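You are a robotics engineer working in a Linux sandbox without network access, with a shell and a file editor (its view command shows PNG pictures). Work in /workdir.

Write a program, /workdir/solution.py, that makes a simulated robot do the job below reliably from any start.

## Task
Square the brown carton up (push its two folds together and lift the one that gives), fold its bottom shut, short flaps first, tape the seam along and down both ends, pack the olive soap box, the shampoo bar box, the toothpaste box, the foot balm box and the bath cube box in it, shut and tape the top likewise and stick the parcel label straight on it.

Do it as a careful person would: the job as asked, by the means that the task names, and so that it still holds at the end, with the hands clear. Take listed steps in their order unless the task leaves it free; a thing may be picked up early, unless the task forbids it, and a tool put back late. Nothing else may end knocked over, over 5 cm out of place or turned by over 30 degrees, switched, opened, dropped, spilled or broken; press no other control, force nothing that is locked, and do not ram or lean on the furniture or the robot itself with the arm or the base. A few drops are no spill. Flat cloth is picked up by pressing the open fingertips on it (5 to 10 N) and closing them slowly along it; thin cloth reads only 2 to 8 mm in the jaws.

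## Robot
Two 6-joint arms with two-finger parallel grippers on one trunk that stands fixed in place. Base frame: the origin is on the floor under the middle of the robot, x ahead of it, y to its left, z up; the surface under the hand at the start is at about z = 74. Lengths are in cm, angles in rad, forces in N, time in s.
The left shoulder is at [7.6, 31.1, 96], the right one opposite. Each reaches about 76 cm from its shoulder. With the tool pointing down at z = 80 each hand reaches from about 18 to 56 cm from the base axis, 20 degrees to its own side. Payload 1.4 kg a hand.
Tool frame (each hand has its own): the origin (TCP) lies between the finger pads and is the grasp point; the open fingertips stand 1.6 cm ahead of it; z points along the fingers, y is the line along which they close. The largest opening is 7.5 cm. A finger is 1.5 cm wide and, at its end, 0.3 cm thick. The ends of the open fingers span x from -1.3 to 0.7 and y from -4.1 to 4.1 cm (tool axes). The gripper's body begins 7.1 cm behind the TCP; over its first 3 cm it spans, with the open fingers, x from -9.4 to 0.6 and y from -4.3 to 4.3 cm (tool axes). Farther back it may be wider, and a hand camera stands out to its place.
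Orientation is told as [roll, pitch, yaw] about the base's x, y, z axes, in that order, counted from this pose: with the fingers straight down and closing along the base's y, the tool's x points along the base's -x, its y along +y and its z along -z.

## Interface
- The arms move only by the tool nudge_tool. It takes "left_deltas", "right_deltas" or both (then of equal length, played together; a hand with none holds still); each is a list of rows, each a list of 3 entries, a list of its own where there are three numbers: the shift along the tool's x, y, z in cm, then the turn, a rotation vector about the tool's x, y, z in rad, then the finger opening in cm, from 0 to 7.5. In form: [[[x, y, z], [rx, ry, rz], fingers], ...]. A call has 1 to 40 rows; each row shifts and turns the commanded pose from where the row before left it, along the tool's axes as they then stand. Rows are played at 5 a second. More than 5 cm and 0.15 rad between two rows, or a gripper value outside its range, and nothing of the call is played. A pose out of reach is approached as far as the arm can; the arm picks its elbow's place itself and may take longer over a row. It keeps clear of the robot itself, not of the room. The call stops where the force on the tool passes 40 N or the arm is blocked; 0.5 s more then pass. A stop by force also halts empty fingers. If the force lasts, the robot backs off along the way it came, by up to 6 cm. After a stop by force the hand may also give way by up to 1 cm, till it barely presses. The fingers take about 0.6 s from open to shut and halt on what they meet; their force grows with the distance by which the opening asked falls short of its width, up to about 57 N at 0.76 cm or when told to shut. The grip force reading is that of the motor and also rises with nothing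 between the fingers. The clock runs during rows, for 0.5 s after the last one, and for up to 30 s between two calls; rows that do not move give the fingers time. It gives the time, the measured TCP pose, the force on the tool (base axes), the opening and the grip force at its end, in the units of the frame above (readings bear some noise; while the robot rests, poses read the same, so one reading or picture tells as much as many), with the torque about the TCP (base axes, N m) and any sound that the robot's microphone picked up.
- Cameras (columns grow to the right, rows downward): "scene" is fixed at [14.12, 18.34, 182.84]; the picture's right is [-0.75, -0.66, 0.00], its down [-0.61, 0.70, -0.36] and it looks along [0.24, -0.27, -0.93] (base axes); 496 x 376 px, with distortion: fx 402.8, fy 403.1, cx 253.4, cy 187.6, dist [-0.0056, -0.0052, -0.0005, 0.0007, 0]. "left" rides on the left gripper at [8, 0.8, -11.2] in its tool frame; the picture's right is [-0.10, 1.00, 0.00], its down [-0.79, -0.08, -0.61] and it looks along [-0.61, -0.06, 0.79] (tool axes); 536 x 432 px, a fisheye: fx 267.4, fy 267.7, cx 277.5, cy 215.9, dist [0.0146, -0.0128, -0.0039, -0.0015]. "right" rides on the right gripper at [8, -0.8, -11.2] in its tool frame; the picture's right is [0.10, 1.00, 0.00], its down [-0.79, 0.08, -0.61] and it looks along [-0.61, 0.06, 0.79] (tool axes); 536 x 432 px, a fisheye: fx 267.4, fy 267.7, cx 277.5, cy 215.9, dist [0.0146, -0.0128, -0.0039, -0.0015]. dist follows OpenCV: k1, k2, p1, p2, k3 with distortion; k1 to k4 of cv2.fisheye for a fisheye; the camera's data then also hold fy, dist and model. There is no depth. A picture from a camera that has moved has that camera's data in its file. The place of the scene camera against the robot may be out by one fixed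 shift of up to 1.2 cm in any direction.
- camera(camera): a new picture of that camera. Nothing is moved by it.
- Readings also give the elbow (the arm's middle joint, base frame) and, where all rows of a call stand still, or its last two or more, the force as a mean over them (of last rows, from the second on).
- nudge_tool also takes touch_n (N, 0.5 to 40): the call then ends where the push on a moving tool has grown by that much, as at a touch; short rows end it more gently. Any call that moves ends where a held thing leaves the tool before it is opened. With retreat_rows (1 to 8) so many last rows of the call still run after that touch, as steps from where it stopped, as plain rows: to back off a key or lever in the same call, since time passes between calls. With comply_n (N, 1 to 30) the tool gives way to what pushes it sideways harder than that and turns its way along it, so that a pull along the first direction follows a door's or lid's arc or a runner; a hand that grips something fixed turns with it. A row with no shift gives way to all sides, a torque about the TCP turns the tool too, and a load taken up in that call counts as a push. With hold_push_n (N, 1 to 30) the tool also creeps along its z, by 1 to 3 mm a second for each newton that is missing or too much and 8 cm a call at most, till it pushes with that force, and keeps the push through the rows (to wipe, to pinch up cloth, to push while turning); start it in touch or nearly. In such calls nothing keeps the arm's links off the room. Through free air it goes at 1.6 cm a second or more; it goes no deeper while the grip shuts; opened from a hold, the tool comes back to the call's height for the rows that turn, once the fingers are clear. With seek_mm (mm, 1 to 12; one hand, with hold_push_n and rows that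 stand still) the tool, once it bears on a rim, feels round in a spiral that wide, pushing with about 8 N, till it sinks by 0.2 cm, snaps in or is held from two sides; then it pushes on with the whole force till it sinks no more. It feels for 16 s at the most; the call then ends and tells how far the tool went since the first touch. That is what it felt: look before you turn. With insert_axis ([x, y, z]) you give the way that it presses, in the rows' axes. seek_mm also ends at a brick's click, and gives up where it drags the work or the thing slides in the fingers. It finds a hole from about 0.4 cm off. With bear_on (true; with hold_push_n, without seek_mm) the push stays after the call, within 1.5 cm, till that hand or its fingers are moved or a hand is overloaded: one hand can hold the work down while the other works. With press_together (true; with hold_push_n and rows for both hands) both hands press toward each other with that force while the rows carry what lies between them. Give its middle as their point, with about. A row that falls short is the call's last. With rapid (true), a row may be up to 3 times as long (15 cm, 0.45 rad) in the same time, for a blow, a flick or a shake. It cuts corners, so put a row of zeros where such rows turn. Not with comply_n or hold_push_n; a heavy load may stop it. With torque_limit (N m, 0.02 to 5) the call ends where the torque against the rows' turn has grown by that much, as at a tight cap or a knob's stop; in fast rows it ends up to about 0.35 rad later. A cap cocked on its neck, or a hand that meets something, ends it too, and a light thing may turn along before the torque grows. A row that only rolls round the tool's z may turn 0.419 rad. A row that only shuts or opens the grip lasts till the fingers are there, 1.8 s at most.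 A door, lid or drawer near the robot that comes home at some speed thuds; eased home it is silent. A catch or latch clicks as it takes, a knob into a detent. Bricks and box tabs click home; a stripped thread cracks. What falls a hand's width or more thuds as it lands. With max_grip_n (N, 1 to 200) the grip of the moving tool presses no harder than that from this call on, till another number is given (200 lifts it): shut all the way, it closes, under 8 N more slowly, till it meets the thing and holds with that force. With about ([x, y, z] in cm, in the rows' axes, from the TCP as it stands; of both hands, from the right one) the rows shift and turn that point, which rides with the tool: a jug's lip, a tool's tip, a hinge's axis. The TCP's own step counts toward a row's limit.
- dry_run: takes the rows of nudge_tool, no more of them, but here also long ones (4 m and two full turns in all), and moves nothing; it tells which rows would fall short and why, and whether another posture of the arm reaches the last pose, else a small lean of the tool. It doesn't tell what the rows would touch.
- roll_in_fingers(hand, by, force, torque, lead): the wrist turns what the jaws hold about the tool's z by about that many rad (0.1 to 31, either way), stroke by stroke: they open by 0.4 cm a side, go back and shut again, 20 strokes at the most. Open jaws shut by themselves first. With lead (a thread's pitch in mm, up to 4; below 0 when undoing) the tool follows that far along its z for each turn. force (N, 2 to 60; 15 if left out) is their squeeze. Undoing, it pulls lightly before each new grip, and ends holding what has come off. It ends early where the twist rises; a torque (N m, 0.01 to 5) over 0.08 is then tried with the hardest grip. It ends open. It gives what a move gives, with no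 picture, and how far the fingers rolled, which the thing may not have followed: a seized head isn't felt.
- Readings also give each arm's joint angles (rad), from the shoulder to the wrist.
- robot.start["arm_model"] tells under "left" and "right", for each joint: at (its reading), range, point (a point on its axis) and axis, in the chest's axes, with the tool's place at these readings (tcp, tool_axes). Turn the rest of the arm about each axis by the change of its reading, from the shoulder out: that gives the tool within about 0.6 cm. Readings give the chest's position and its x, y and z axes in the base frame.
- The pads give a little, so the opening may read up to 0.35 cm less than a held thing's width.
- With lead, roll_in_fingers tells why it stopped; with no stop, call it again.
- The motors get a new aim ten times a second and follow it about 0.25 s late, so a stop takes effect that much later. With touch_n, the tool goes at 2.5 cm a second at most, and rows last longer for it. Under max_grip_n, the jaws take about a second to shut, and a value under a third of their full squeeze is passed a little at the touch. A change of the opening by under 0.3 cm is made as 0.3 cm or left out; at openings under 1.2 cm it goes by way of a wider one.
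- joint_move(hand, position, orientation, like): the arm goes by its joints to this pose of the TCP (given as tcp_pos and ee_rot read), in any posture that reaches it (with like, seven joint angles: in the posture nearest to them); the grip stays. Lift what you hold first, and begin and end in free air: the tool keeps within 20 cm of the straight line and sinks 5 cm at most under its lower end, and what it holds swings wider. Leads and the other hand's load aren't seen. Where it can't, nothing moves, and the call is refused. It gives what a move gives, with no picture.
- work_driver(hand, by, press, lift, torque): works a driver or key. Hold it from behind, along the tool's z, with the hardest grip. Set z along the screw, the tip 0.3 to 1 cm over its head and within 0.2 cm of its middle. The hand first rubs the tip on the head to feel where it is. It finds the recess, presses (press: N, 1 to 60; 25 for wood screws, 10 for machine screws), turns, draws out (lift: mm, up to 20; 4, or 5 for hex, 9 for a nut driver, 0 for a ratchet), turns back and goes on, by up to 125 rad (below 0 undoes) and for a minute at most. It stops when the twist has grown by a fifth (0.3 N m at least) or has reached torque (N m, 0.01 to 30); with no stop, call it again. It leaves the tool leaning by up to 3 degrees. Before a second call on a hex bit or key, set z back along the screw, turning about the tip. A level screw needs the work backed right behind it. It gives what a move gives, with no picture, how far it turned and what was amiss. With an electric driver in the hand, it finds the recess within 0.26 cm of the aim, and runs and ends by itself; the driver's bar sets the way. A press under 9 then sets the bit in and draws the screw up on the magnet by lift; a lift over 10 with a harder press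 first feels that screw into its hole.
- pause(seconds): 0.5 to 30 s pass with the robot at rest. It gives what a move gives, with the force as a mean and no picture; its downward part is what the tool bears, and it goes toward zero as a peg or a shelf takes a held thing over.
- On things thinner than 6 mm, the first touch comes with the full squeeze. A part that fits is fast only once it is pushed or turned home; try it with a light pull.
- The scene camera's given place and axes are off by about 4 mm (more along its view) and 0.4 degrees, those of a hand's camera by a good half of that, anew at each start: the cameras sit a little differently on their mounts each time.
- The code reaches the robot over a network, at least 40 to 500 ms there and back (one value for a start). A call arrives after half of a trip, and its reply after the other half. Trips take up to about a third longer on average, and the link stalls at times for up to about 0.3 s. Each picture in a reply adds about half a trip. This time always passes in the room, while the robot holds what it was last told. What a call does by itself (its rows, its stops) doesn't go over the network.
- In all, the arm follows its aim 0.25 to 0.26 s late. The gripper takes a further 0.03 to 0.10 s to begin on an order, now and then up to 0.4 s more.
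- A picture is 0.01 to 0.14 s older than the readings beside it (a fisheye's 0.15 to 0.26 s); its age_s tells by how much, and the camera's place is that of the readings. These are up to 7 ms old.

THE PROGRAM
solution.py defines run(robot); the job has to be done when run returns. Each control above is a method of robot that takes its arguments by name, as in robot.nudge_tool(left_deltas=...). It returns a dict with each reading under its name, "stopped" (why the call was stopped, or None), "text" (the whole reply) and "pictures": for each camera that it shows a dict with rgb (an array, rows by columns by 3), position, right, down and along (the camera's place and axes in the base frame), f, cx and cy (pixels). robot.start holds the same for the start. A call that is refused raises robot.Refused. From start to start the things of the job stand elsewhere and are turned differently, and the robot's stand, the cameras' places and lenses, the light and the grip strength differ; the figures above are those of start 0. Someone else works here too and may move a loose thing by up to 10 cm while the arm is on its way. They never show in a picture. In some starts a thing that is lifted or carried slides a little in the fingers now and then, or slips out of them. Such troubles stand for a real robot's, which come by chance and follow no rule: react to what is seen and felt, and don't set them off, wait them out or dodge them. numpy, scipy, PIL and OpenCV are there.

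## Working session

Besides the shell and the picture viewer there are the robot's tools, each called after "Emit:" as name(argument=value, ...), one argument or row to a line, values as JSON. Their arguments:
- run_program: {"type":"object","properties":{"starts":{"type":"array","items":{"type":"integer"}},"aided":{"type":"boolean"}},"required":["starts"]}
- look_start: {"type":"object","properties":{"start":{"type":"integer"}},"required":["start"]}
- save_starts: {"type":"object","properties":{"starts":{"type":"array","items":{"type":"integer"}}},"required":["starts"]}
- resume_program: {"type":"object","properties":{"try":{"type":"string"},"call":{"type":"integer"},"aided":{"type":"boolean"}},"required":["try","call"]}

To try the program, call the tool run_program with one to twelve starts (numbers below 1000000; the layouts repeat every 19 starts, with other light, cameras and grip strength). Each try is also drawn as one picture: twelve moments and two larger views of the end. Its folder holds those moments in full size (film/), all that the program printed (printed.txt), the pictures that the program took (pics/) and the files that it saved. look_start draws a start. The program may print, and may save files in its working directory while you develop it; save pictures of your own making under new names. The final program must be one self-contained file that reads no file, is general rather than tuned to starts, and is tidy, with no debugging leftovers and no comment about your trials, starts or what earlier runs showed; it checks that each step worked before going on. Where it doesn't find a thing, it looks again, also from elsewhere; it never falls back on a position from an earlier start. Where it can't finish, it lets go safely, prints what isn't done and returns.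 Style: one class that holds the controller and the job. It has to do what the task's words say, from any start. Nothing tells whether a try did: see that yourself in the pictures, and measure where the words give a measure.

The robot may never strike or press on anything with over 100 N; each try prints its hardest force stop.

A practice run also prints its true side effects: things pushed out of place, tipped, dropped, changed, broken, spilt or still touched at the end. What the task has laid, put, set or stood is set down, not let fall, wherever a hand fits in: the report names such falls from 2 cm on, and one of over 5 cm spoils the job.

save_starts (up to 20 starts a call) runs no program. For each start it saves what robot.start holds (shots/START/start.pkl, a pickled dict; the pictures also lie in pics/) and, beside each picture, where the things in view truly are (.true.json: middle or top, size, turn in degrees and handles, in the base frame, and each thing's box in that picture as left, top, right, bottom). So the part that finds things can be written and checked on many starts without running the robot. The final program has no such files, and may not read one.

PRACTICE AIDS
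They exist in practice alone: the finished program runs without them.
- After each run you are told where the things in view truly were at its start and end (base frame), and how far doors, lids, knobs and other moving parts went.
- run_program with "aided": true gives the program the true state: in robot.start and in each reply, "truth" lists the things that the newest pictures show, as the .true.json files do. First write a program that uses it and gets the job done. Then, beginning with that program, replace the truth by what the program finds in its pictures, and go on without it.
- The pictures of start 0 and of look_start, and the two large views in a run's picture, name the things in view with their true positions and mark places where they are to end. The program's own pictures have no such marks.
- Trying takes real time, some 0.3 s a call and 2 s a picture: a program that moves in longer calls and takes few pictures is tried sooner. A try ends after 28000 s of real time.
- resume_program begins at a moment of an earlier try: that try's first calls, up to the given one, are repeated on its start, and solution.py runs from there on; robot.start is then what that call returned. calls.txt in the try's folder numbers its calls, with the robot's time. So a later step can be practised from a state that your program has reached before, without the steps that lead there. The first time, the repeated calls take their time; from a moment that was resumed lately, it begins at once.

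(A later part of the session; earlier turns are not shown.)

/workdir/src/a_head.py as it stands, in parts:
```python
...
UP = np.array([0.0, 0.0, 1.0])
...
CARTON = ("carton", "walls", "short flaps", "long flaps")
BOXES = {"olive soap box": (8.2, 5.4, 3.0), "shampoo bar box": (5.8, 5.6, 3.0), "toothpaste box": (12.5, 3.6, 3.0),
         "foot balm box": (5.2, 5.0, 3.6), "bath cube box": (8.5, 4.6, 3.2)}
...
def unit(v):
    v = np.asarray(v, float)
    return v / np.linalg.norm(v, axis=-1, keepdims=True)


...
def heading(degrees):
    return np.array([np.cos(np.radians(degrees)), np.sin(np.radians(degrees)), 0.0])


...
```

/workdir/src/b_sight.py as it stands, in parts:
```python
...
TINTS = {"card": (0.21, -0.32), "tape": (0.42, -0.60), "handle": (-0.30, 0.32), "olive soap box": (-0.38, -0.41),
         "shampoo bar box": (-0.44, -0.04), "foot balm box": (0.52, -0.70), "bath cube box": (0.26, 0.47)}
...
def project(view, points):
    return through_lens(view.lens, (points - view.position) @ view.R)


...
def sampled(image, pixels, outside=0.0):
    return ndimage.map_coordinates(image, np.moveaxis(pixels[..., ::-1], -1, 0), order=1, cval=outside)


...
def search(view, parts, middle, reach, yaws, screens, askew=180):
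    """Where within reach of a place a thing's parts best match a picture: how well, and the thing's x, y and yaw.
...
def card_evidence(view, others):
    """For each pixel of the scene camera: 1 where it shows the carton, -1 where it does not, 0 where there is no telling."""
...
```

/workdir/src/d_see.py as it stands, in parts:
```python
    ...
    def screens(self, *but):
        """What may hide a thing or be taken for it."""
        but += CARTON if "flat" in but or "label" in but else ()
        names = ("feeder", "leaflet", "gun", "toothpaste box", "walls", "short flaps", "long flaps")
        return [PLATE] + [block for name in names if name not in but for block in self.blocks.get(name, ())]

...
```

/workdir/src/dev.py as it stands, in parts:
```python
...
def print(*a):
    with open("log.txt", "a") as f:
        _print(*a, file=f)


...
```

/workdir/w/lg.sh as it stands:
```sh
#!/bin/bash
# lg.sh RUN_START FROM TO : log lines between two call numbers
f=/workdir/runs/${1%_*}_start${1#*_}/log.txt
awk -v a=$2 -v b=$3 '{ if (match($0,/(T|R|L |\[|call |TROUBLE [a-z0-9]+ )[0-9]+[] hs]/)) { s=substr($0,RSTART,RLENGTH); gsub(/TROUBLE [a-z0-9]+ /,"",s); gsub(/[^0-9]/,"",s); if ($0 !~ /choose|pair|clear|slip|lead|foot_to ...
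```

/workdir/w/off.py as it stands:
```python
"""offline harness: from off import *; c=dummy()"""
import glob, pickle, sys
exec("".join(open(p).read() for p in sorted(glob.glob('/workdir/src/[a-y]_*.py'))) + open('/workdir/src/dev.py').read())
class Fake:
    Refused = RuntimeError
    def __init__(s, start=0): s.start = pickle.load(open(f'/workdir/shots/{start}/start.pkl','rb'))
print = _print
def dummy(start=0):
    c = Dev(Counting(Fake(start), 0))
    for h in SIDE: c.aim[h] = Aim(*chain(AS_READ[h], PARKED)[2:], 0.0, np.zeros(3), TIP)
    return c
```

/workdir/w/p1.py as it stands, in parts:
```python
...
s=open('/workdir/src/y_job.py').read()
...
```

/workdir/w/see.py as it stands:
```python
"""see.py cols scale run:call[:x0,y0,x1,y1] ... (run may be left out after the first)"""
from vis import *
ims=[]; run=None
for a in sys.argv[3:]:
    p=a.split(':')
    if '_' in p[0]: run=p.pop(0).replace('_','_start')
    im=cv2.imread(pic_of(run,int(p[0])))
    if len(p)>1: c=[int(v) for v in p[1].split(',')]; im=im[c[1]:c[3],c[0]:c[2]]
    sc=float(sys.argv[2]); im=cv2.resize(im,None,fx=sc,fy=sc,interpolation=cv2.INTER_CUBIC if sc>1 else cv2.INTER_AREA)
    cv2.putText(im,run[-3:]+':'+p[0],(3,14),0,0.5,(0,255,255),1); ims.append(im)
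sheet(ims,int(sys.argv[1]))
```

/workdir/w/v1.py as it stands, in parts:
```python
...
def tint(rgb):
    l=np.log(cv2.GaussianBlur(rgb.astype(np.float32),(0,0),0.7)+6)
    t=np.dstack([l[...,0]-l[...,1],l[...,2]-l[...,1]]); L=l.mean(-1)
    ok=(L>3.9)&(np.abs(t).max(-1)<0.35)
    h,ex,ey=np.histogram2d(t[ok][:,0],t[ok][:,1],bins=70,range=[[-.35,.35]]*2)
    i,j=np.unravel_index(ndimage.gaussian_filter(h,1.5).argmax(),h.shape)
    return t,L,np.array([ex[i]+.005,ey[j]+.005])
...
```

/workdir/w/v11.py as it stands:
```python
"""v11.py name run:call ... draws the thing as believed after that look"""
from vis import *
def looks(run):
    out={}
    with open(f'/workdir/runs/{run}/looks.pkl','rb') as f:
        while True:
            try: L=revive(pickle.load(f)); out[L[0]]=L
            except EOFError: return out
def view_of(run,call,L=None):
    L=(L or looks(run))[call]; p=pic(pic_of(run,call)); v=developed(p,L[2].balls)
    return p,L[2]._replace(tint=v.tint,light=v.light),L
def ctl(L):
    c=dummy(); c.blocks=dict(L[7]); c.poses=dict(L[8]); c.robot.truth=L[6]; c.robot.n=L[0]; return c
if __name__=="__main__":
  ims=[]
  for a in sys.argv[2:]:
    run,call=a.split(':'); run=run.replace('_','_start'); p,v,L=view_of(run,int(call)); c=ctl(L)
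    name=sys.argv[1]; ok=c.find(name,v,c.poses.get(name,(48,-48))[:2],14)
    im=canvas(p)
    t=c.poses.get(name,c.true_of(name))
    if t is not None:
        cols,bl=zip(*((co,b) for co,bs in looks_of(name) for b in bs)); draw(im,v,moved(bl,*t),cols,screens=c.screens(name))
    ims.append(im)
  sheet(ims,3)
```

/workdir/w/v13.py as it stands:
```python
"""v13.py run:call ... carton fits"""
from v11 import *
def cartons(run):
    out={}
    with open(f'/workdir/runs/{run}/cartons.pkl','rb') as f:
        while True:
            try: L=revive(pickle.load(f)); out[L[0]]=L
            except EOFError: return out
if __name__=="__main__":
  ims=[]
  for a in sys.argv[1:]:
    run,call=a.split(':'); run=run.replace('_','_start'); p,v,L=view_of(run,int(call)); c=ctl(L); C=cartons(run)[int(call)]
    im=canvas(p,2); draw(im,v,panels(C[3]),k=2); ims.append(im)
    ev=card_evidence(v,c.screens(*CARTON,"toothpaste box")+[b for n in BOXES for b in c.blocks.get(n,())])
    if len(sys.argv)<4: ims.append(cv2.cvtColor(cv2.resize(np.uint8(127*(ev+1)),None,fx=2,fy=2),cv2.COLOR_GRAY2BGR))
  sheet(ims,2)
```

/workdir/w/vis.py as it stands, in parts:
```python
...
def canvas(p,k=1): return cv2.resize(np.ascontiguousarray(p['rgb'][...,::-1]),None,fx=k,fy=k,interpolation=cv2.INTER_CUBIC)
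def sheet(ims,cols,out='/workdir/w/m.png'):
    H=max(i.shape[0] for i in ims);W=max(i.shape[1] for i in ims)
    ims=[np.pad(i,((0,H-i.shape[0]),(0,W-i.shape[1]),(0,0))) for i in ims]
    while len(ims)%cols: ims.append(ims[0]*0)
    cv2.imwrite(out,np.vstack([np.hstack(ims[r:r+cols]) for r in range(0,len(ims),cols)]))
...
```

```bash
cd /workdir; cat > w/r2.py <<'E'
import re,glob,sys
for f in sorted(glob.glob(sys.argv[1]+'/log.txt')):
    rows=[]; off=0
    for l in open(f):
        m=re.match(r'\s+R(\d+) \(([^)]*)\) -> \(([^)]*)\) f \(([^)]*)\)(.*)',l)
        if m:
            a=[float(x) for x in m[2].split()]; p=[float(x) for x in m[3].split()]; F=[float(x) for x in m[4].split()]
            rows.append((int(m[1]),a,p,F))
        elif 'roller (' in l:
            g=re.findall(r'\(([^)]*)\)',l); mid=sorted(float(x) for x in g[1].split()); s=[float(x) for x in g[2].split()]
            off=s[0]+s[1]-mid[len(mid)//2] if len(mid)>1 else 0; info=f"n{len(mid)} seam {s[0]:+.1f}"
        elif 'tape (' in l and rows:
            print(f[-11:-8],f"{off:+.1f}",info,' '.join(('|' if r[1][2]==-1 or (r[1][2]==50 and r[1][1]<0.5 and len(r[1])==3) else '')+f"{10*(r[2][1]-off):.0f}" for r in rows[2:] if r[1][2] not in (30,40))[:150])
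            rows=[]
E
python3 w/r2.py 'runs/087_start*'; w/lg.sh 087_302 222 236 150
```

```text
302 +0.4 n3 seam +0.2 3 3 4 4 4 6 4 4 7 7 8 9 4 5 5 7 |6 7 8 |7 8 8 11 13 9 9 10 11 12 11 12 11 11 -3 |6 6 5
302 +0.0 n1 seam +0.1 2 -1 -0 -0 1 2 -3 -3 -1 -0 0 1 |-2 -1 -1 1 3 4 4 4 3 -1 |1 2 -0
302 +0.2 n4 seam -0.2 -1 0 2 3 2 3 1 3 4 4 5 4 |3 4 3 5 8 8 8 9 6 3 |3 1 -3
304 +0.0 n1 seam -0.0 0 0 -0 -1 -1 2 -2 -3 -1 0 -0 0 |-2 -2 -1 -0 1 2 2 4 3 -1 |2 -2 -2
304 +0.0 n1 seam -0.3 1 -0 2 2 2 2 -5 -5 -2 -1 -2 -2 |-4 -3 -2 -1 1 1 2 4 4 3 -5 |1 -4 -2
306 +0.4 n4 seam +0.3 2 1 0 1 1 3 -2 -1 0 2 2 2 |0 0 -1 1 2 4 4 5 6 -3 |2 -5 -6
306 +0.1 n3 seam -0.0 1 1 4 3 3 3 -3 -4 -2 0 0 -1 |-1 -2 -1 -2 1 3 4 5 5 -4 |-1 -3 -1
307 +0.6 n3 seam +0.1 2 3 0 0 -1 2 -2 0 1 1 1 0 |0 1 1 3 5 6 6 7 4 -5 |3 4 -3
308 +0.4 n3 seam +0.1 1 2 1 0 -1 1 -1 -1 -1 -1 -1 0 |-3 -2 -2 -1 0 3 5 6 6 |3 1 -1
308 +0.8 n3 seam -0.2 -1 0 4 3 3 3 6 5 6 6 5 5 |3 2 4 6 6 7 8 10 7 8 |2 -3 -3
309 +0.0 n4 seam -0.2 3 2 -0 -0 -0 4 6 5 7 8 8 9 |8 8 8 8 10 10 9 9 7 7 2 |3 -2 -4
310 -0.8 n4 seam -0.1 0 0 -1 -1 -2 2 -2 -1 0 0 1 1 |-2 -2 -2 0 0 2 3 3 2 4 0 |2 -3 -1
310 +0.5 n3 seam -0.3 -1 1 4 2 1 2 -4 -4 -2 0 0 0 |-1 -1 -2 0 1 2 4 4 2 -1 |0 -1 -1
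311 +0.5 n3 seam -0.1 2 3 5 5 5 5 3 1 2 3 3 3 |2 3 3 3 5 6 5 6 6 5 |5 0 0
313 -0.1 n3 seam -0.2 0 2 2 2 3 4 0 0 1 2 3 4 |4 3 3 4 5 5 6 7 6 0 |2 1 0
313 -0.9 n2 seam -0.4 2 4 7 6 7 5 -0 2 3 4 4 3 |2 1 3 3 6 7 9 10 8 2 |-0 -3 -0
318 -0.5 n3 seam +0.1 1 1 -1 -1 0 2 -1 0 1 1 2 2 |0 -1 1 2 5 5 4 4 2 2 |2 -5 -8
318 +0.0 n1 seam -0.1 -0 0 -0 -0 -0 1 -0 1 3 3 3 3 |2 2 2 2 3 4 5 4 2 -2 |4 7 3
318 +0.0 n1 seam +0.1 2 3 1 1 2 3 -0 -0 2 2 2 2 |1 -0 -1 -0 2 3 4 4 4 -5 |3 4 2
318 +0.0 n1 seam +0.2 -0 2 1 2 2 2 -0 -0 1 3 2 2 |1 -1 -0 2 4 4 4 5 4 -7 |4 1 2
  T222 hold wall=90 bbf=91 fbf=91 lbf=99 rbf=98 ([38.4, -13.3, 87.1], -31.0, 90) 
       l: e=(-0.3 0.5 -0.2) f=(0.7 -0.7 -16.6) g=5.74 
  R223 (-8.0 4.0 -5.0) -> (-8.4 0.1 3.8) f (0.0 0.1 0.5) [38.4, -13.3, 87.1] -31.0 
      roller (50 17 36 48 45 0 0) (-0.4 -0.1 -0.1) seam (0.20 0.14 -0.58)
  R226 (-8.0 1.2 -5.0 0.0 3.0 -5.5) -> (-8.6 -4.7 1.3) f (0.2 -0.3 -2.9) [38.4, -13.3, 87.1] -31.0 
  R227 (-16.5 -5.7 -5.0) -> (-16.7 0.7 -5.3) f (0.3 0.2 -0.7) [38.4, -13.3, 87.1] -31.0 
  R228 (-13.0 -5.7 -5.0 4.5) -> (-13.1 0.7 -5.8) f (4.4 -0.4 0.5) [38.4, -13.3, 87.1] -31.0 
  R229 (-13.1 -2.0 -5.0 7.0 -1.0) -> (-12.8 0.8 -1.5) f (6.9 -0.1 0.2) [38.4, -13.3, 87.1] -31.0  heard: rip
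  R230 (-13.1 -1.2 -5.0 6.5 -1.0) -> (-12.9 0.8 -0.9) f (6.3 -0.3 0.6) [38.4, -13.3, 87.2] -31.0  heard: rip
  R231 (-13.1 -0.7 -5.0 0.8) -> (-13.4 0.8 -0.5) f (0.9 -0.1 -0.2) [38.4, -13.3, 87.1] -31.0 
  R232 (-10.8 2.0 -5.0 0.0 -0.5) -> (-11.3 1.0 2.2) f (-0.0 -0.5 0.6) [38.4, -13.3, 87.1] -31.0  heard: rip
  R233 (-11.3 1.3 -5.0 0.8 9.0) -> (-11.2 0.8 1.6) f (0.7 0.3 -9.4) [38.4, -13.3, 87.1] -31.0 
  R234 (-9.6 1.3 -5.0 1.2 11.0) -> (-10.4 0.8 1.5) f (1.3 -0.0 -11.1) [38.4, -13.3, 87.1] -31.0 
  R235 (-8.1 1.3 -5.0 1.2 11.0) -> (-8.9 1.1 1.5) f (1.2 -0.8 -10.8) [38.4, -13.3, 87.1] -31.0  heard: rip
  R236 (-6.6 1.3 -5.0 1.2 11.0) -> (-7.7 1.1 1.5) f (1.3 -0.7 -10.7) [38.4, -13.3, 87.1] -31.0 
```

```bash
cd /workdir; awk '/^== p5/,0' runs/087_start307/log.txt | cut -c1-220 | head -16; echo; awk '/^== survey/,0' runs/087_start320/log.txt | cut -c1-180 | head -36; cd w; ./py see.py 3 0.85 087_307:335 087_320:$(grep -o "find\[[0-9]*s\] gun" ../runs/087_start320/log.txt | sed -n 3p | tr -dc 0-9)
```

```text
== p5 call 326 t=782
   cpu 72
   pair take the carton by its flaps -1.02 {'left': (1, 1, -30, 7, 0), 'right': (3, 1, 0, 0, 5)} ['(0.27 5.62)', '(0.36 5.90)']
      still (1.00 0.49)
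  T330 gripped wall=88 bbf=90 btf=-4 lbf=90 ltf=-2 rtf=-1 ([45.4, 6.6, 79.2], -41.0, 90) 
       l: e=(0.0 0.2 0.1) f=(0.5 -0.4 -1.1) g=0.27 r: e=(0.0 -0.3 0.1) f=(0.0 0.3 -0.2) g=0.27 
   ** MOVED[331] olive soap box [42.3, 3.5, 76.1] -40.0 -> [45.5, -3.3, 76.1] -87.0 hand 17
   ** MOVED[331] shampoo bar box [48.2, -1.4, 76.2] -135.0 -> [45.9, -10.9, 76.2] 178.0 hand 20
   ** MOVED[331] toothpaste box [45.2, 1.2, 79.2] -41.0 -> [45.8, -7.0, 79.2] -89.0 hand 16
   ** MOVED[331] foot balm box [43.6, -6.7, 76.5] 46.0 -> [38.8, -11.2, 76.5] -1.0 hand 16
   ** MOVED[331] bath cube box [37.9, -1.1, 76.2] -39.0 -> [39.1, -3.1, 76.2] -87.0 hand 15
  T331 led wall=88 bbf=90 btf=-6 lbf=90 ltf=-2 rtf=-1 ([49.9, -3.5, 79.2], -89.0, 90) 
       l: e=(0.4 0.3 0.2) f=(-0.0 -0.1 -0.6) g=0.27 r: e=(0.4 -0.2 0.2) f=(-0.9 0.2 -0.1) g=0.27 
      top 1 (0.00 0.00)
      top 1 (0.03 0.00)
      top 1 (0.00 0.00)

== survey call 50 t=119
   cpu 27
   choose move the tape gun [(-0.0, 'right', (array([ 52.99681629, -48.36625162,  34.83540868]), (20, -1, 0)))]
   find[52h] gun 0.00/0.87/(-0.1) (53 -48 5) err (-0.1 -0.5 -0.1)
  T55 gun wall=2  ([48.9, 7.1, 74.2], -80.0, 0) 
       r: e=(0.0 -0.2 0.1) f=(0.4 0.1 -0.2) g=2.19 
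   ** MOVED[57] blue tape gun [53.0, -47.6, 80.3] 5.0 -> [62.1, -66.5, 76.8] 0.0 hand 25
!! TROUBLE room 57 the gun has slipped out of the fingers | stopped in row 6 (right hand): the held thing left the tool; the commanded pose is now the measured one | play < play < 
Trouble: the gun has slipped out of the fingers.
   find[61s] flat 0.85/0.98/(-0.0) (50 -1 -79) err (-0.3 -0.5 0.8)
!! TROUBLE room 84 the gun is not to be seen | None | locate < look_over < attempt
Trouble: the gun is not to be seen.
   find[90s] flat 0.85/0.98/(-0.0) (50 -1 -79) err (-0.3 -0.5 0.8)
!! TROUBLE room 113 the gun is not to be seen | None | locate < look_over < attempt
Trouble: the gun is not to be seen.
   find[119s] flat 0.85/0.98/(-0.0) (50 -1 -79) err (-0.3 -0.5 0.8)
!! TROUBLE room 142 the gun is not to be seen | None | locate < look_over < attempt
Trouble: the gun is not to be seen.
   find[148s] flat 0.85/0.98/(-0.0) (50 -1 -79) err (-0.3 -0.5 0.8)
!! TROUBLE room 171 the gun is not to be seen | None | locate < look_over < attempt
Trouble: the gun is not to be seen.Traceback (most recent call last):
  File "/workdir/w/see.py", line 7, in <module>
    im=cv2.imread(pic_of(run,int(p[0])))
                             ~~~^^^^^^
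ValueError: invalid literal for int() with base 10: ''
```

```bash
cd /workdir; awk '/^== p5/,0' runs/087_start307/log.txt | grep "SEE\|top" | cut -c1-260 | head -9; sed -n 62,84p runs/087_start320/calls.txt | grep camera | tr '\n' ' '; cd w; ./py see.py 3 0.8 087_307:335 087_320:61 63 65 67 69
```

```text
      top 1 (0.00 0.00)
      top 1 (0.03 0.00)
      top 1 (0.00 0.00)
      top 1 (0.00 0.00)
   SEE[335] (40.7 -3.5 79.3) yaw -88 sh 90 fl (-4 -5 2 6) agree 0.79 sup 0.74 (0.98 0.59 0.95 0.93) | err (-1.1 0.1) yaw 1.0 sh 0.1  [49.9, -3.5, 79.2] | exp (0.3 -0.5) -2 -0
      top 1 (0.00 0.00)
      top 1 (0.00 0.00)
      top 1 (0.00 0.00)
      top 1 (0.00 0.00)
62 143.0 s camera 64 152.1 s camera 66 156.1 s camera 68 161.3 s camera 70 166.5 s camera 72 172.4 s camera 74 178.8 s camera 76 183.5 s camera 78 191.2 s camera 80 196.6 s camera 82 202.0 s camera 84 207.6 s camera Traceback (most recent call last):
  File "/workdir/w/see.py", line 7, in <module>
    im=cv2.imread(pic_of(run,int(p[0])))
                  ~~~~~~^^^^^^^^^^^^^^^
  File "/workdir/w/vis.py", line 38, in pic_of
    return dict(zip(cams[::-1],files[::-1]))[call]
           ~~~~~~~~~~~~~~~~~~~~~~~~~~~~~~~~~^^^^^^
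KeyError: 63
```

```bash
cd /workdir/w; ./py see.py 3 0.8 087_307:335 087_320:62 64 66 68 70
```

```text
(no output)
```

View /workdir/w/m.png

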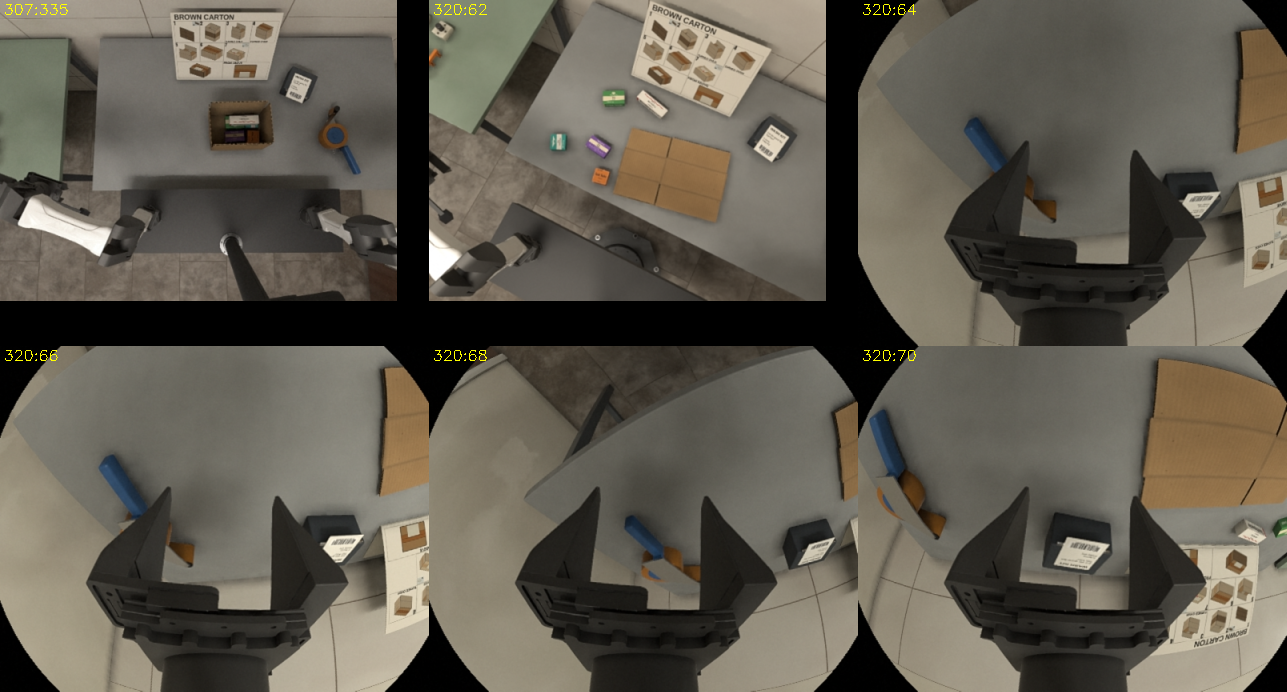

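```bash
cd /workdir/w; cat v20.py; cat > /tmp/t.py <<'E'
from v11 import *
p,v,L=view_of("087_start307",335); c=ctl(L)
sc=c.screens(*CARTON,"toothpaste box"); boxes=[b for n in BOXES for b in c.blocks.get(n,())]
e=card_evidence(v,sc+boxes); x0,y0=235,105
crop=lambda a:cv2.resize(a[y0:y0+100,x0:x0+130],None,fx=3.2,fy=3.2,interpolation=cv2.INTER_NEAREST)
g=lambda a:cv2.cvtColor(np.uint8(np.clip(a,0,255)),cv2.COLOR_GRAY2BGR)
sheet([crop(canvas(p)),crop(g(127+127*e)),crop(g(200+100*v.light))],3)
E
./py /tmp/t.py; cat > /tmp/t2.py <<'E'
from v11 import *
import re
for run in sorted(glob.glob('/workdir/runs/08[67]_start*')):
    log=open(run+'/log.txt').read().splitlines(); run=run.split('/')[-1]; L=looks(run); out=[]
    for i,l in enumerate(log):
        if 'tape (' in l and 'SEE[' in log[i-1]:
            n=int(re.search(r'SEE\[(\d+)',log[i-1])[1]); m=re.search(r'\(([^)]*)\) yaw (-?\d+)',log[i-1]); cen=np.array([float(x) for x in m[1].split()]); d=heading(float(m[2])); d=d*np.sign(d[1]); ac=np.cross(d,UP); top=cen+5.275*UP
            k=sum('tape (' in x for x in log[i:i+3]); calls=[c for c in sorted(L) if c>=n][:k]
            for j,call in enumerate(calls):
                p,v,_=view_of(run,call,L)
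                st=[top+a*d for a in range(-10,11,2)] if j==0 else [top+(1 if L[call][1]=='left' else -1)*11.85*d-z*UP for z in (1.5,2.5,3.5)]
                pts=np.array(st)[:,None]+np.arange(-7,7.1,0.5)[:,None]*ac
                tan=sampled(v.tint@unit(TINTS["tape"]),project(v,pts))
                mid=np.sort(tan[:,10:19],1)[:,-4]; side=np.median(np.c_[tan[:,1:6],tan[:,-6:-1]],axis=1)
                out.append(f"{L[call][1][0]}{np.min(mid):.2f}/{np.median(side):.2f}/{np.min(mid-side):.2f}")
    print(run[-3:],*out)
E
./py /tmp/t2.py
```

```text
"""replay see_carton with tumbled hypotheses, each as the expected one: v20.py run:call,call"""
from v13 import *
import off
off.print=lambda *a: None
for a in sys.argv[1:]:
    run,calls=a.split(':'); run=run.replace('_','_start'); Ls=looks(run); Cs=cartons(run)
    for call in map(int,calls.split(',')):
        p,v,L=view_of(run,call,Ls); c=ctl(L); E=Cs[call][2]; c.look=lambda cam:v; c.park=lambda *a:None
        if E.flaps[0]>30: E=E._replace(R=E.R*[1,-1,-1],shear=90.,shut=True,flaps=(0,0,0,0))
        res=[]
        for k,e in enumerate([E,*tumbled(E)]):
            c.carton=e; c.table=np.float32([[[40,0]]]); out=[]
            c.dbg_carton=lambda view,E,t,s,ag,sc: out.append(f"{F(t.centre[:2],0)} z{F(t.R[:,2],0)} {max(sc):.2f}/{len(sc)}")
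            try: c.see_carton(*tumbled(e))
            except Trouble as x: out.append("FAIL")
            res+=out
        print(run[-3:],call,*res,sep=" | ",flush=True)
302
303 s0.84/0.40/0.44 l1.09/0.38/0.70 r0.71/0.44/0.26 s0.83/0.39/0.44 l0.89/0.37/0.52 r0.82/0.44/0.38
305 s0.87/0.40/0.47 l1.05/0.34/0.71 r0.68/0.44/0.24 s0.85/0.40/0.45 l0.89/0.37/0.51 r0.86/0.45/0.41
309
311 s0.81/0.39/0.46 l1.06/0.38/0.69 r0.70/0.43/0.27
312 s0.87/0.40/0.48 l1.06/0.38/0.68 r0.72/0.43/0.29 s0.86/0.40/0.47 l0.91/0.37/0.55 r0.82/0.45/0.38
314 s0.95/0.39/0.55 l1.10/0.39/0.70 r0.68/0.42/0.25 s0.93/0.39/0.54 l1.10/0.39/0.71 r0.81/0.42/0.39
315 s0.94/0.40/0.54 l1.11/0.40/0.71 r0.66/0.45/0.22 s0.92/0.40/0.53 l0.87/0.38/0.48 r0.74/0.44/0.30
316 s0.86/0.40/0.47 l1.00/0.33/0.66 r0.67/0.44/0.23 s0.85/0.39/0.46 l0.90/0.36/0.53 r0.83/0.45/0.38
317
318 s0.87/0.39/0.47 l1.08/0.38/0.70 r0.71/0.44/0.27 s0.70/0.39/0.32 l0.37/0.36/0.01 s0.70/0.39/0.32 l0.36/0.36/0.00 s0.86/0.39/0.47 l0.89/0.36/0.53 r0.78/0.45/0.34
366 s0.89/0.39/0.51 l1.06/0.38/0.68 r0.61/0.42/0.19 s0.90/0.39/0.50 l0.95/0.37/0.57 r0.71/0.42/0.30
302 s0.39/0.40/-0.01 s0.93/0.40/0.54 l1.09/0.40/0.70 r0.71/0.43/0.28 s0.93/0.40/0.53 l1.00/0.38/0.62 r0.85/0.44/0.40
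304 s0.91/0.40/0.51 l1.09/0.39/0.70 r0.72/0.43/0.29 s0.90/0.40/0.50 l1.02/0.38/0.65 r0.82/0.44/0.39
306 s0.80/0.39/0.41 l1.10/0.38/0.72 r0.64/0.41/0.22 s0.79/0.39/0.41 l1.03/0.38/0.65 r0.80/0.44/0.36
307 s0.90/0.40/0.51 l1.02/0.37/0.64 r0.70/0.44/0.26
308 s0.92/0.40/0.53 l1.00/0.34/0.66 r0.67/0.43/0.24 s0.91/0.39/0.52 l1.03/0.37/0.65 r0.83/0.43/0.39
309 s0.88/0.40/0.49 l1.10/0.39/0.70 r0.63/0.42/0.21
310 s0.92/0.39/0.53 l1.08/0.38/0.70 r0.72/0.44/0.28 s0.91/0.40/0.51 l0.96/0.37/0.59 r0.81/0.44/0.36
311 s0.81/0.39/0.46 l1.07/0.38/0.69 r0.70/0.43/0.26
313 s0.93/0.39/0.53 l1.03/0.34/0.69 r0.63/0.44/0.21 s0.90/0.39/0.50 l1.02/0.39/0.63 r0.81/0.45/0.37
317
318 s0.87/0.39/0.49 l0.38/0.37/0.00 s0.88/0.39/0.48 l1.04/0.38/0.66 r0.55/0.40/0.15 s0.87/0.39/0.48 l1.06/0.38/0.69 r0.52/0.40/0.12 s0.86/0.39/0.48 l1.05/0.38/0.67 r0.55/0.40/0.15
320
```

```bash
cd /workdir && wc -l src/*.py && cat src/a_head.py
```

```text
   295 src/a_head.py
   315 src/b_sight.py
   349 src/c_motion.py
   277 src/d_see.py
   243 src/dev.py
   282 src/e_job.py
   328 src/f_flaps.py
   161 src/g_boxes.py
   186 src/h_clear.py
    96 src/i_gun.py
    95 src/j_label.py
   195 src/y_job.py
     4 src/z_run.py
  2826 total
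"""Makes up a flat carton, tapes its bottom, packs five boxes, tapes its top and labels it."""
import contextlib
import functools
import itertools
import re
from collections import namedtuple

import cv2
import numpy as np
from scipy import ndimage
from scipy.optimize import least_squares, minimize
from scipy.spatial.transform import Rotation

# ---- the robot (cm, N, rad; angles whose names end in _deg or that go to `turned` are degrees) ----
UP = np.array([0.0, 0.0, 1.0])
AHEAD = np.array([1.0, 0.0, 0.0])
SIDE = {"left": 1.0, "right": -1.0}
OTHER = {"left": "right", "right": "left"}
TOOL_DOWN = np.diag([-1.0, 1.0, -1.0])
LIMITS = np.array([[-2.58, 3.01], [-1.53, 2.05], [0.04, 3.05], [-1.53, 1.53], [0.04, 3.10], [-2.05, 2.05]])
STIFFNESS = np.array([80.0, 80.0, 80.0, 10.0, 10.0, 10.0]) * 100  # N cm / rad
MOST_LEAD = 11.0  # how far a command may lie beyond the tool before the arm counts as blocked
PARKED = np.array([-1.25, -0.1, 1.5, 1.35, 1.57, 0.0])
WORKING = np.array([0.0, 0.5, 1.7, 0.8, 1.57, 0.0])
SHOULDERS = {hand: np.array([6.0, 30.0 * side, 96.0]) for hand, side in SIDE.items()}
TIP = np.array([-0.25, 0.0, 1.6])  # between the fingertips, tool axes
CAMERA = np.array([8.0, 0.0, -11.2])
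TABLE = 74.0

# An arm: which side it is on, its shoulder, its true less its read joint angles, and how far its camera sits from
# its given place (tool axes).
Arm = namedtuple("Arm", "side shoulder offsets eye")
AS_READ = {hand: Arm(side, SHOULDERS[hand], np.zeros(6), np.zeros(3)) for hand, side in SIDE.items()}
# A tool pose with the finger opening, and the force that the tool is to put on things at its point `at`.
Aim = namedtuple("Aim", "p R gap push at", defaults=(None,) * 5)
Block = namedtuple("Block", "centre R half")
Load = namedtuple("Load", "balls centre weight")
# The carton: the middle of its walls; axes along its length, its width and up to the flaps that are next to be shut;
# the angle between its walls; whether the other end is shut; how far the next flaps are bent in, side by side.
Tube = namedtuple("Tube", "centre R shear shut flaps")
PLATE = Block(np.array([5.0, 0.0, 83.5]), np.eye(3), np.array([10.5, 40.5, 5.5]))  # on which the arms stand

# The postures (spin, forward, sideways) in which a hand's camera looks at the flat carton, where, and from how far.
SIGHTINGS = ((180, 0, 0, 0, 0, 28), (120, 0, -25, 5, 6, 25), (90, 15, 0, -4, -4, 30), (90, 45, 25, 6, 0, 26),
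             (150, 30, 25, 8, -4, 26), (180, -15, 0, 6, 10, 24), (210, 30, -25, 8, 12, 26), (270, 45, -25, 3, -3, 27),
             (270, 15, 0, -5, 6, 30), (240, 0, 25, 0, 0, 26), (180, 15, 0, 12, 20, 32))

# ---- the things ----
LONG, WIDE, FLAP, CARD = 11.5, 8.0, 8.0, 0.35  # the carton's half length and half width inside, a flap, the card
HINGE = (4.7, 5.1)  # the creases of the short and the long flaps, from the middle of the walls
CARTON = ("carton", "walls", "short flaps", "long flaps")
BOXES = {"olive soap box": (8.2, 5.4, 3.0), "shampoo bar box": (5.8, 5.6, 3.0), "toothpaste box": (12.5, 3.6, 3.0),
         "foot balm box": (5.2, 5.0, 3.6), "bath cube box": (8.5, 4.6, 3.2)}
# Where the boxes go, in this order: how far toward the carton's left end, on which side of its middle, the inner
# edge's distance from that, how far the box leans when it is let go, and on how high a box it lies.
PLACES = {"shampoo bar box": (-7.3, 1, 1.0, 24, 0), "foot balm box": (-7.5, -1, 0.7, 14, 0),
          "olive soap box": (0.7, 1, 1.1, 22, 0), "bath cube box": (0.6, -1, 0.7, 12, 0),
          "toothpaste box": (-3.5, 1, 1.6, 12, 3.0)}
GUN_GRIP = np.array([-5.6, -1.66, -0.3])  # in the gun's axes: x to its nose, y to its roll, z off its side plate
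GUN_ROLLER = np.array([14.15, -4.8, 0.0])
GUN_BALLS = np.array([(x, -1.66, 0, 1.8) for x in (-14, -11.5, -9)] + [(14.15, -4.8, z, 1.2) for z in (-1.7, 0, 1.7)]
                     + [(3.7 + 2.6 * np.cos(a), 1.05 + 2.6 * np.sin(a), 0, 2.8) for a in np.arange(6) * np.pi / 3]
                     + [(10.5, -3.3, z, 1.6) for z in (-1.4, 1.4)])
# Where the carton lies or stands, and its yaw: to be squared up, for its short flaps, for the tape, to be packed.
SITES = {"flat": (44.5, -11.0, -101), "fold": (41.0, -4.0, -90), "tape": (40.5, -7.0, -31), "pack": (40.0, 0.0, -41)}
LABEL = (11.4, 7.6, 0.02)


class Trouble(Exception):
    """A step that could not be done."""


class NoWay(Trouble):
    """A step for which the arms have no posture; nothing has been moved."""


def unit(v):
    v = np.asarray(v, float)
    return v / np.linalg.norm(v, axis=-1, keepdims=True)


def turned(axis, degrees):
    return cv2.Rodrigues(unit(axis) * np.radians(degrees))[0]


def rotvec(R):
    return Rotation.from_matrix(R).as_rotvec()


def heading(degrees):
    return np.array([np.cos(np.radians(degrees)), np.sin(np.radians(degrees)), 0.0])


def bearing(v):
    return float(np.degrees(np.arctan2(v[1], v[0])))


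def wrapped(degrees, period=360.0):
    return (degrees + period / 2) % period - period / 2


def frame(z, x):
    """Axes with this z, and x as near the given one as can be."""
    z = unit(z)
    x = unit(np.asarray(x, float) - np.dot(x, z) * z)
    return np.column_stack([x, np.cross(z, x), z])


def leaning(toward, degrees, x):
    """Axes of a tool that points down, but by so many degrees toward a level direction."""
    return frame(unit(toward) * np.sin(np.radians(degrees)) - UP * np.cos(np.radians(degrees)), x)


def tilted(spin, forward, sideways, ahead=AHEAD):
    """Axes of a tool with its x spun from a level direction, that points so far along it and to the left of it."""
    down = frame(-UP, turned(UP, spin) @ ahead)
    return turned(ahead, sideways) @ turned(np.cross(ahead, UP), forward) @ down


def blended(a, b, t):
    return a @ cv2.Rodrigues(rotvec(a.T @ b) * t)[0]


def graded(values, best=0.0, per=np.inf):
    """Values to choose from, each with a cost that grows away from the best."""
    return [(abs(value - best) / per, value) for value in values]


def choices(*lists):
    return sorted(((sum(cost for cost, _ in pick), tuple(value for _, value in pick))
                   for pick in itertools.product(*lists)), key=lambda choice: choice[0])


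FLAP_POSTURES = choices(graded(range(90, 271, 15), 180, 300), graded(range(0, 51, 10), 40, 50),
                        graded(range(-45, 46, 15), 0, 60))


def fingertip(point, R, gap=None, push=None, at=TIP):
    """The aim that puts the tool's point `at` on `point`."""
    return Aim(np.asarray(point, float) - R @ at, R, gap, push, at)


def dot(a, b):
    return np.sum(a * b, axis=-1)


def inverse_kinematics(arm, p, R):
    """Joint angles for tool poses, and how far they are from any limit (below zero: out of reach)."""
    s, x, z = arm.side, R[..., 0], R[..., 2]
    w = p - 4.4 * x - 16.62 * z - arm.shoulder
    swing = np.arctan2(w[..., 1], w[..., 0])
    out = np.stack([np.cos(swing), np.sin(swing), 0 * swing], -1)
    pitch = (np.arctan2(dot(z, out), z[..., 2]) + np.pi / 2) % (2 * np.pi) - np.pi / 2
    r = dot(w, out) - 2.0 - 7.4 * np.sin(pitch)
    h = w[..., 2] - 7.4 * np.cos(pitch)
    upper, fore, crank = 26.4, np.hypot(6.0, 24.5), np.arctan2(6.0, 24.5)
    span = np.hypot(r, h)
    bend = np.arccos(np.clip((span ** 2 - upper ** 2 - fore ** 2) / (2 * upper * fore), -1, 1))
    shoulder = np.arctan2(r, h) - np.arctan2(fore * np.sin(bend), upper + fore * np.cos(bend))
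    across = np.cos(pitch)[..., None] * out - np.sin(pitch)[..., None] * UP
    q = np.stack([-s * swing, shoulder, bend + crank, pitch - shoulder - bend - crank,
                  np.arccos(np.clip(-s * dot(z, np.cross(UP, out)), -1, 1)),
                  -s * np.arctan2(dot(np.cross(across, x), z), dot(across, x))], -1) - arm.offsets
    stretch = np.minimum((upper + fore - span) / 10, 0.64 * (q[..., 2] - crank) * np.abs(q[..., 2] - crank))
    stops = np.minimum(q - LIMITS[:, 0], LIMITS[:, 1] - q).min(-1)
    return q, np.minimum.reduce([stops, stretch, np.sin(q[..., 4]) - 0.12])


def chain(arm, q):
    """Points and axes of the six joints, and the tool's pose, for joint angles."""
    s, q = arm.side, (q + arm.offsets)[..., None]
    swing = -s * q[..., 0, :]
    out = np.concatenate([np.cos(swing), np.sin(swing), 0 * swing], -1)
    side = np.cross(UP, out)

    def along(angle):
        return np.sin(angle) * out + np.cos(angle) * UP

    fore = q[..., 1, :] + q[..., 2, :]
    pitch = fore + q[..., 3, :]
    base = arm.shoulder + 0 * out
    shoulder = base + 2 * out
    elbow = shoulder + 26.4 * along(q[..., 1, :])
    knuckle = elbow + 24.5 * along(fore) - 6 * along(fore + np.pi / 2)
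    wrist = knuckle + 7.4 * along(pitch)
    across = along(pitch + np.pi / 2)
    z = -s * np.cos(q[..., 4, :]) * side + np.sin(q[..., 4, :]) * along(pitch)
    x = np.cos(q[..., 5, :]) * across - s * np.sin(q[..., 5, :]) * np.cross(z, across)
    points = np.stack([base, shoulder, elbow, knuckle, wrist, wrist], -2)
    axes = np.stack([-s * UP + 0 * out, side, side, side, -s * across, -s * z], -2)
    return points, axes, wrist + 4.4 * x + 16.62 * z, np.stack([x, np.cross(z, x), z], -1)


def joint_torques(arm, q, point, force):
    points, axes = chain(arm, q)[:2]
    return np.cross(axes, point - points) @ force


def hand_balls(gap):
    """The gripper with its camera as balls (x, y, z, radius) in tool axes."""
    balls = [(-4.4, 0, z, 3.0) for z in (-11.5, -14.5, -17.5)]
    balls += [(x, y, -8.0, 1.6) for x in (-7.9, -5.6, -3.2, -0.9) for y in (-3.3, -1.1, 1.1, 3.3)]
    balls += [(9.0, 0, -11.7, 1.8), (6.5, 0, -12.5, 1.2), (4.0, 0, -13.0, 1.5), (1.2, 0, -13.5, 1.9)]
    for z, back, thick in ((1.3, -1.1, 0.4), (0.2, -1.9, 0.7), (-1.0, -3.0, 1.0), (-2.4, -4.3, 1.5),
                           (-4.0, -5.9, 2.3), (-5.6, -8.6, 3.0)):
        r = thick / 2
        for x in np.linspace(back + r, 0.6 - r, 2 if z > 0 else 3):
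            balls += [(x, side * (gap / 2 + r), z, r) for side in (-1, 1)]
    return np.array(balls)


def arm_balls(arm, q, tool):
    """Centres and radii of balls that cover an arm and what is given in its tool axes."""
    points, axes, p, R = chain(arm, q)
    shoulder, elbow, knuckle, wrist = (points[..., k, :] for k in (1, 2, 3, 4))
    outward = arm.side * axes[..., 4, :]
    crank = np.cross(unit(knuckle - elbow), axes[..., 2, :])
    links = [(shoulder + (elbow - shoulder) * t, 4.5) for t in (0.4, 0.6, 0.8, 1.0)]
    links += [(elbow + (knuckle - elbow) * t + crank * 5 * (1 - t), 4.0) for t in (0.15, 0.35, 0.55, 0.7, 0.85, 1.0)]
    links += [(wrist, 3.7), (wrist + 4.0 * outward, 3.9), (wrist + 7.0 * outward, 3.9)]
    centres = np.concatenate([np.stack([c for c, _ in links], -2),
                              p[..., None, :] + tool[:, :3] @ np.swapaxes(R, -1, -2)], -2)
    return centres, np.concatenate([[r for _, r in links], tool[:, 3]])


def block_distance(block, points):
    beyond = np.abs((points - block.centre) @ block.R) - block.half
    return np.linalg.norm(np.maximum(beyond, 0), axis=-1) + np.minimum(beyond.max(-1), 0)


def body_gap(aim, blocks):
    """How far the gripper's body keeps from these blocks."""
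    balls = hand_balls(aim.gap)
    balls = balls[balls[:, 2] < -6]
    return min((block_distance(block, aim.p + balls[:, :3] @ aim.R.T) - balls[:, 3]).min() for block in blocks)


def side_of(tube, k):
    """The middle of a wall's upper crease, and the way out of the wall. Sides 0 and 2 are the carton's ends."""
    slant = heading(tube.shear)
    sign = 1 if k < 2 else -1
    out = sign * (np.array([0.0, 1.0, 0.0]) if k % 2 else np.cross(slant, UP))
    middle = sign * (WIDE * slant if k % 2 else LONG * AHEAD) + out * CARD / 2
    return tube.centre + tube.R @ (middle + HINGE[k % 2] * UP), tube.R @ out


def flap_of(tube, k, bent=None, end=1):
    """A flap at the upper end (1) or the lower one (-1)."""
    crease, out = side_of(tube, k)
    axis = end * tube.R[:, 2]
    R = turned(np.cross(out, axis), tube.flaps[k] if bent is None else bent) @ frame(axis, out)
    crease = crease + (1 - end) * HINGE[k % 2] * axis
    return Block(crease + R[:, 2] * FLAP / 2, R, np.array([CARD / 2, (WIDE, LONG)[k % 2] - CARD, FLAP / 2]))


def panels(tube):
    """The four walls, the four lower flaps and the four upper ones."""
    walls = [Block(crease - HINGE[k % 2] * tube.R[:, 2], frame(tube.R[:, 2], out),
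                   np.array([CARD / 2, (WIDE, LONG)[k % 2], HINGE[k % 2]]))
             for k, (crease, out) in enumerate(side_of(tube, k) for k in range(4))]
    return walls + [flap_of(tube, k, 90 * tube.shut, -1) for k in range(4)] + [flap_of(tube, k) for k in range(4)]


def corners(blocks):
    signs = np.array(list(itertools.product((-1, 1), repeat=3)))
    return np.vstack([block.centre + (signs * block.half) @ block.R.T for block in blocks])


def on_table(tube, lift=0.0):
    return tube._replace(centre=tube.centre + (TABLE + lift - corners(panels(tube))[:, 2].min()) * UP)


def tumbled(tube):
    """The other ways in which a carton can rest when it has rolled over its long edges."""
    ways = [on_table(tube._replace(R=turned(tube.R[:, 0], angle) @ tube.R)) for angle in (90, 180, 270)]
    return [way for way in ways if tube.shut or way.R[2, 2] > -0.5]


def part_shut(tube):
    """A standing carton with its upper flaps at each stage of being shut."""
    first, second = (bent if 50 < bent < 105 else 90 for bent in tube.flaps[::2])
    stages = [(0, 0, 0, 0), (first, 0, second, 0), (90, 50, 90, 0), (90, 0, 90, 50), (90, 50, 90, 50), (90, 90, 90, 90)]
    return [on_table(tube._replace(flaps=flaps)) for flaps in stages]


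def outline(blocks, step=2.0):
    """Points along all edges of these blocks."""
    points = []
    for block in blocks:
        for axis in range(3):
            line = np.linspace(-1, 1, int(2 * block.half[axis] / step) + 2)
            grid = np.meshgrid(*(line if k == axis else (-1, 1) for k in range(3)))
            points.append(block.centre + (np.stack(grid, -1).reshape(-1, 3) * block.half) @ block.R.T)
    return np.vstack(points)
```

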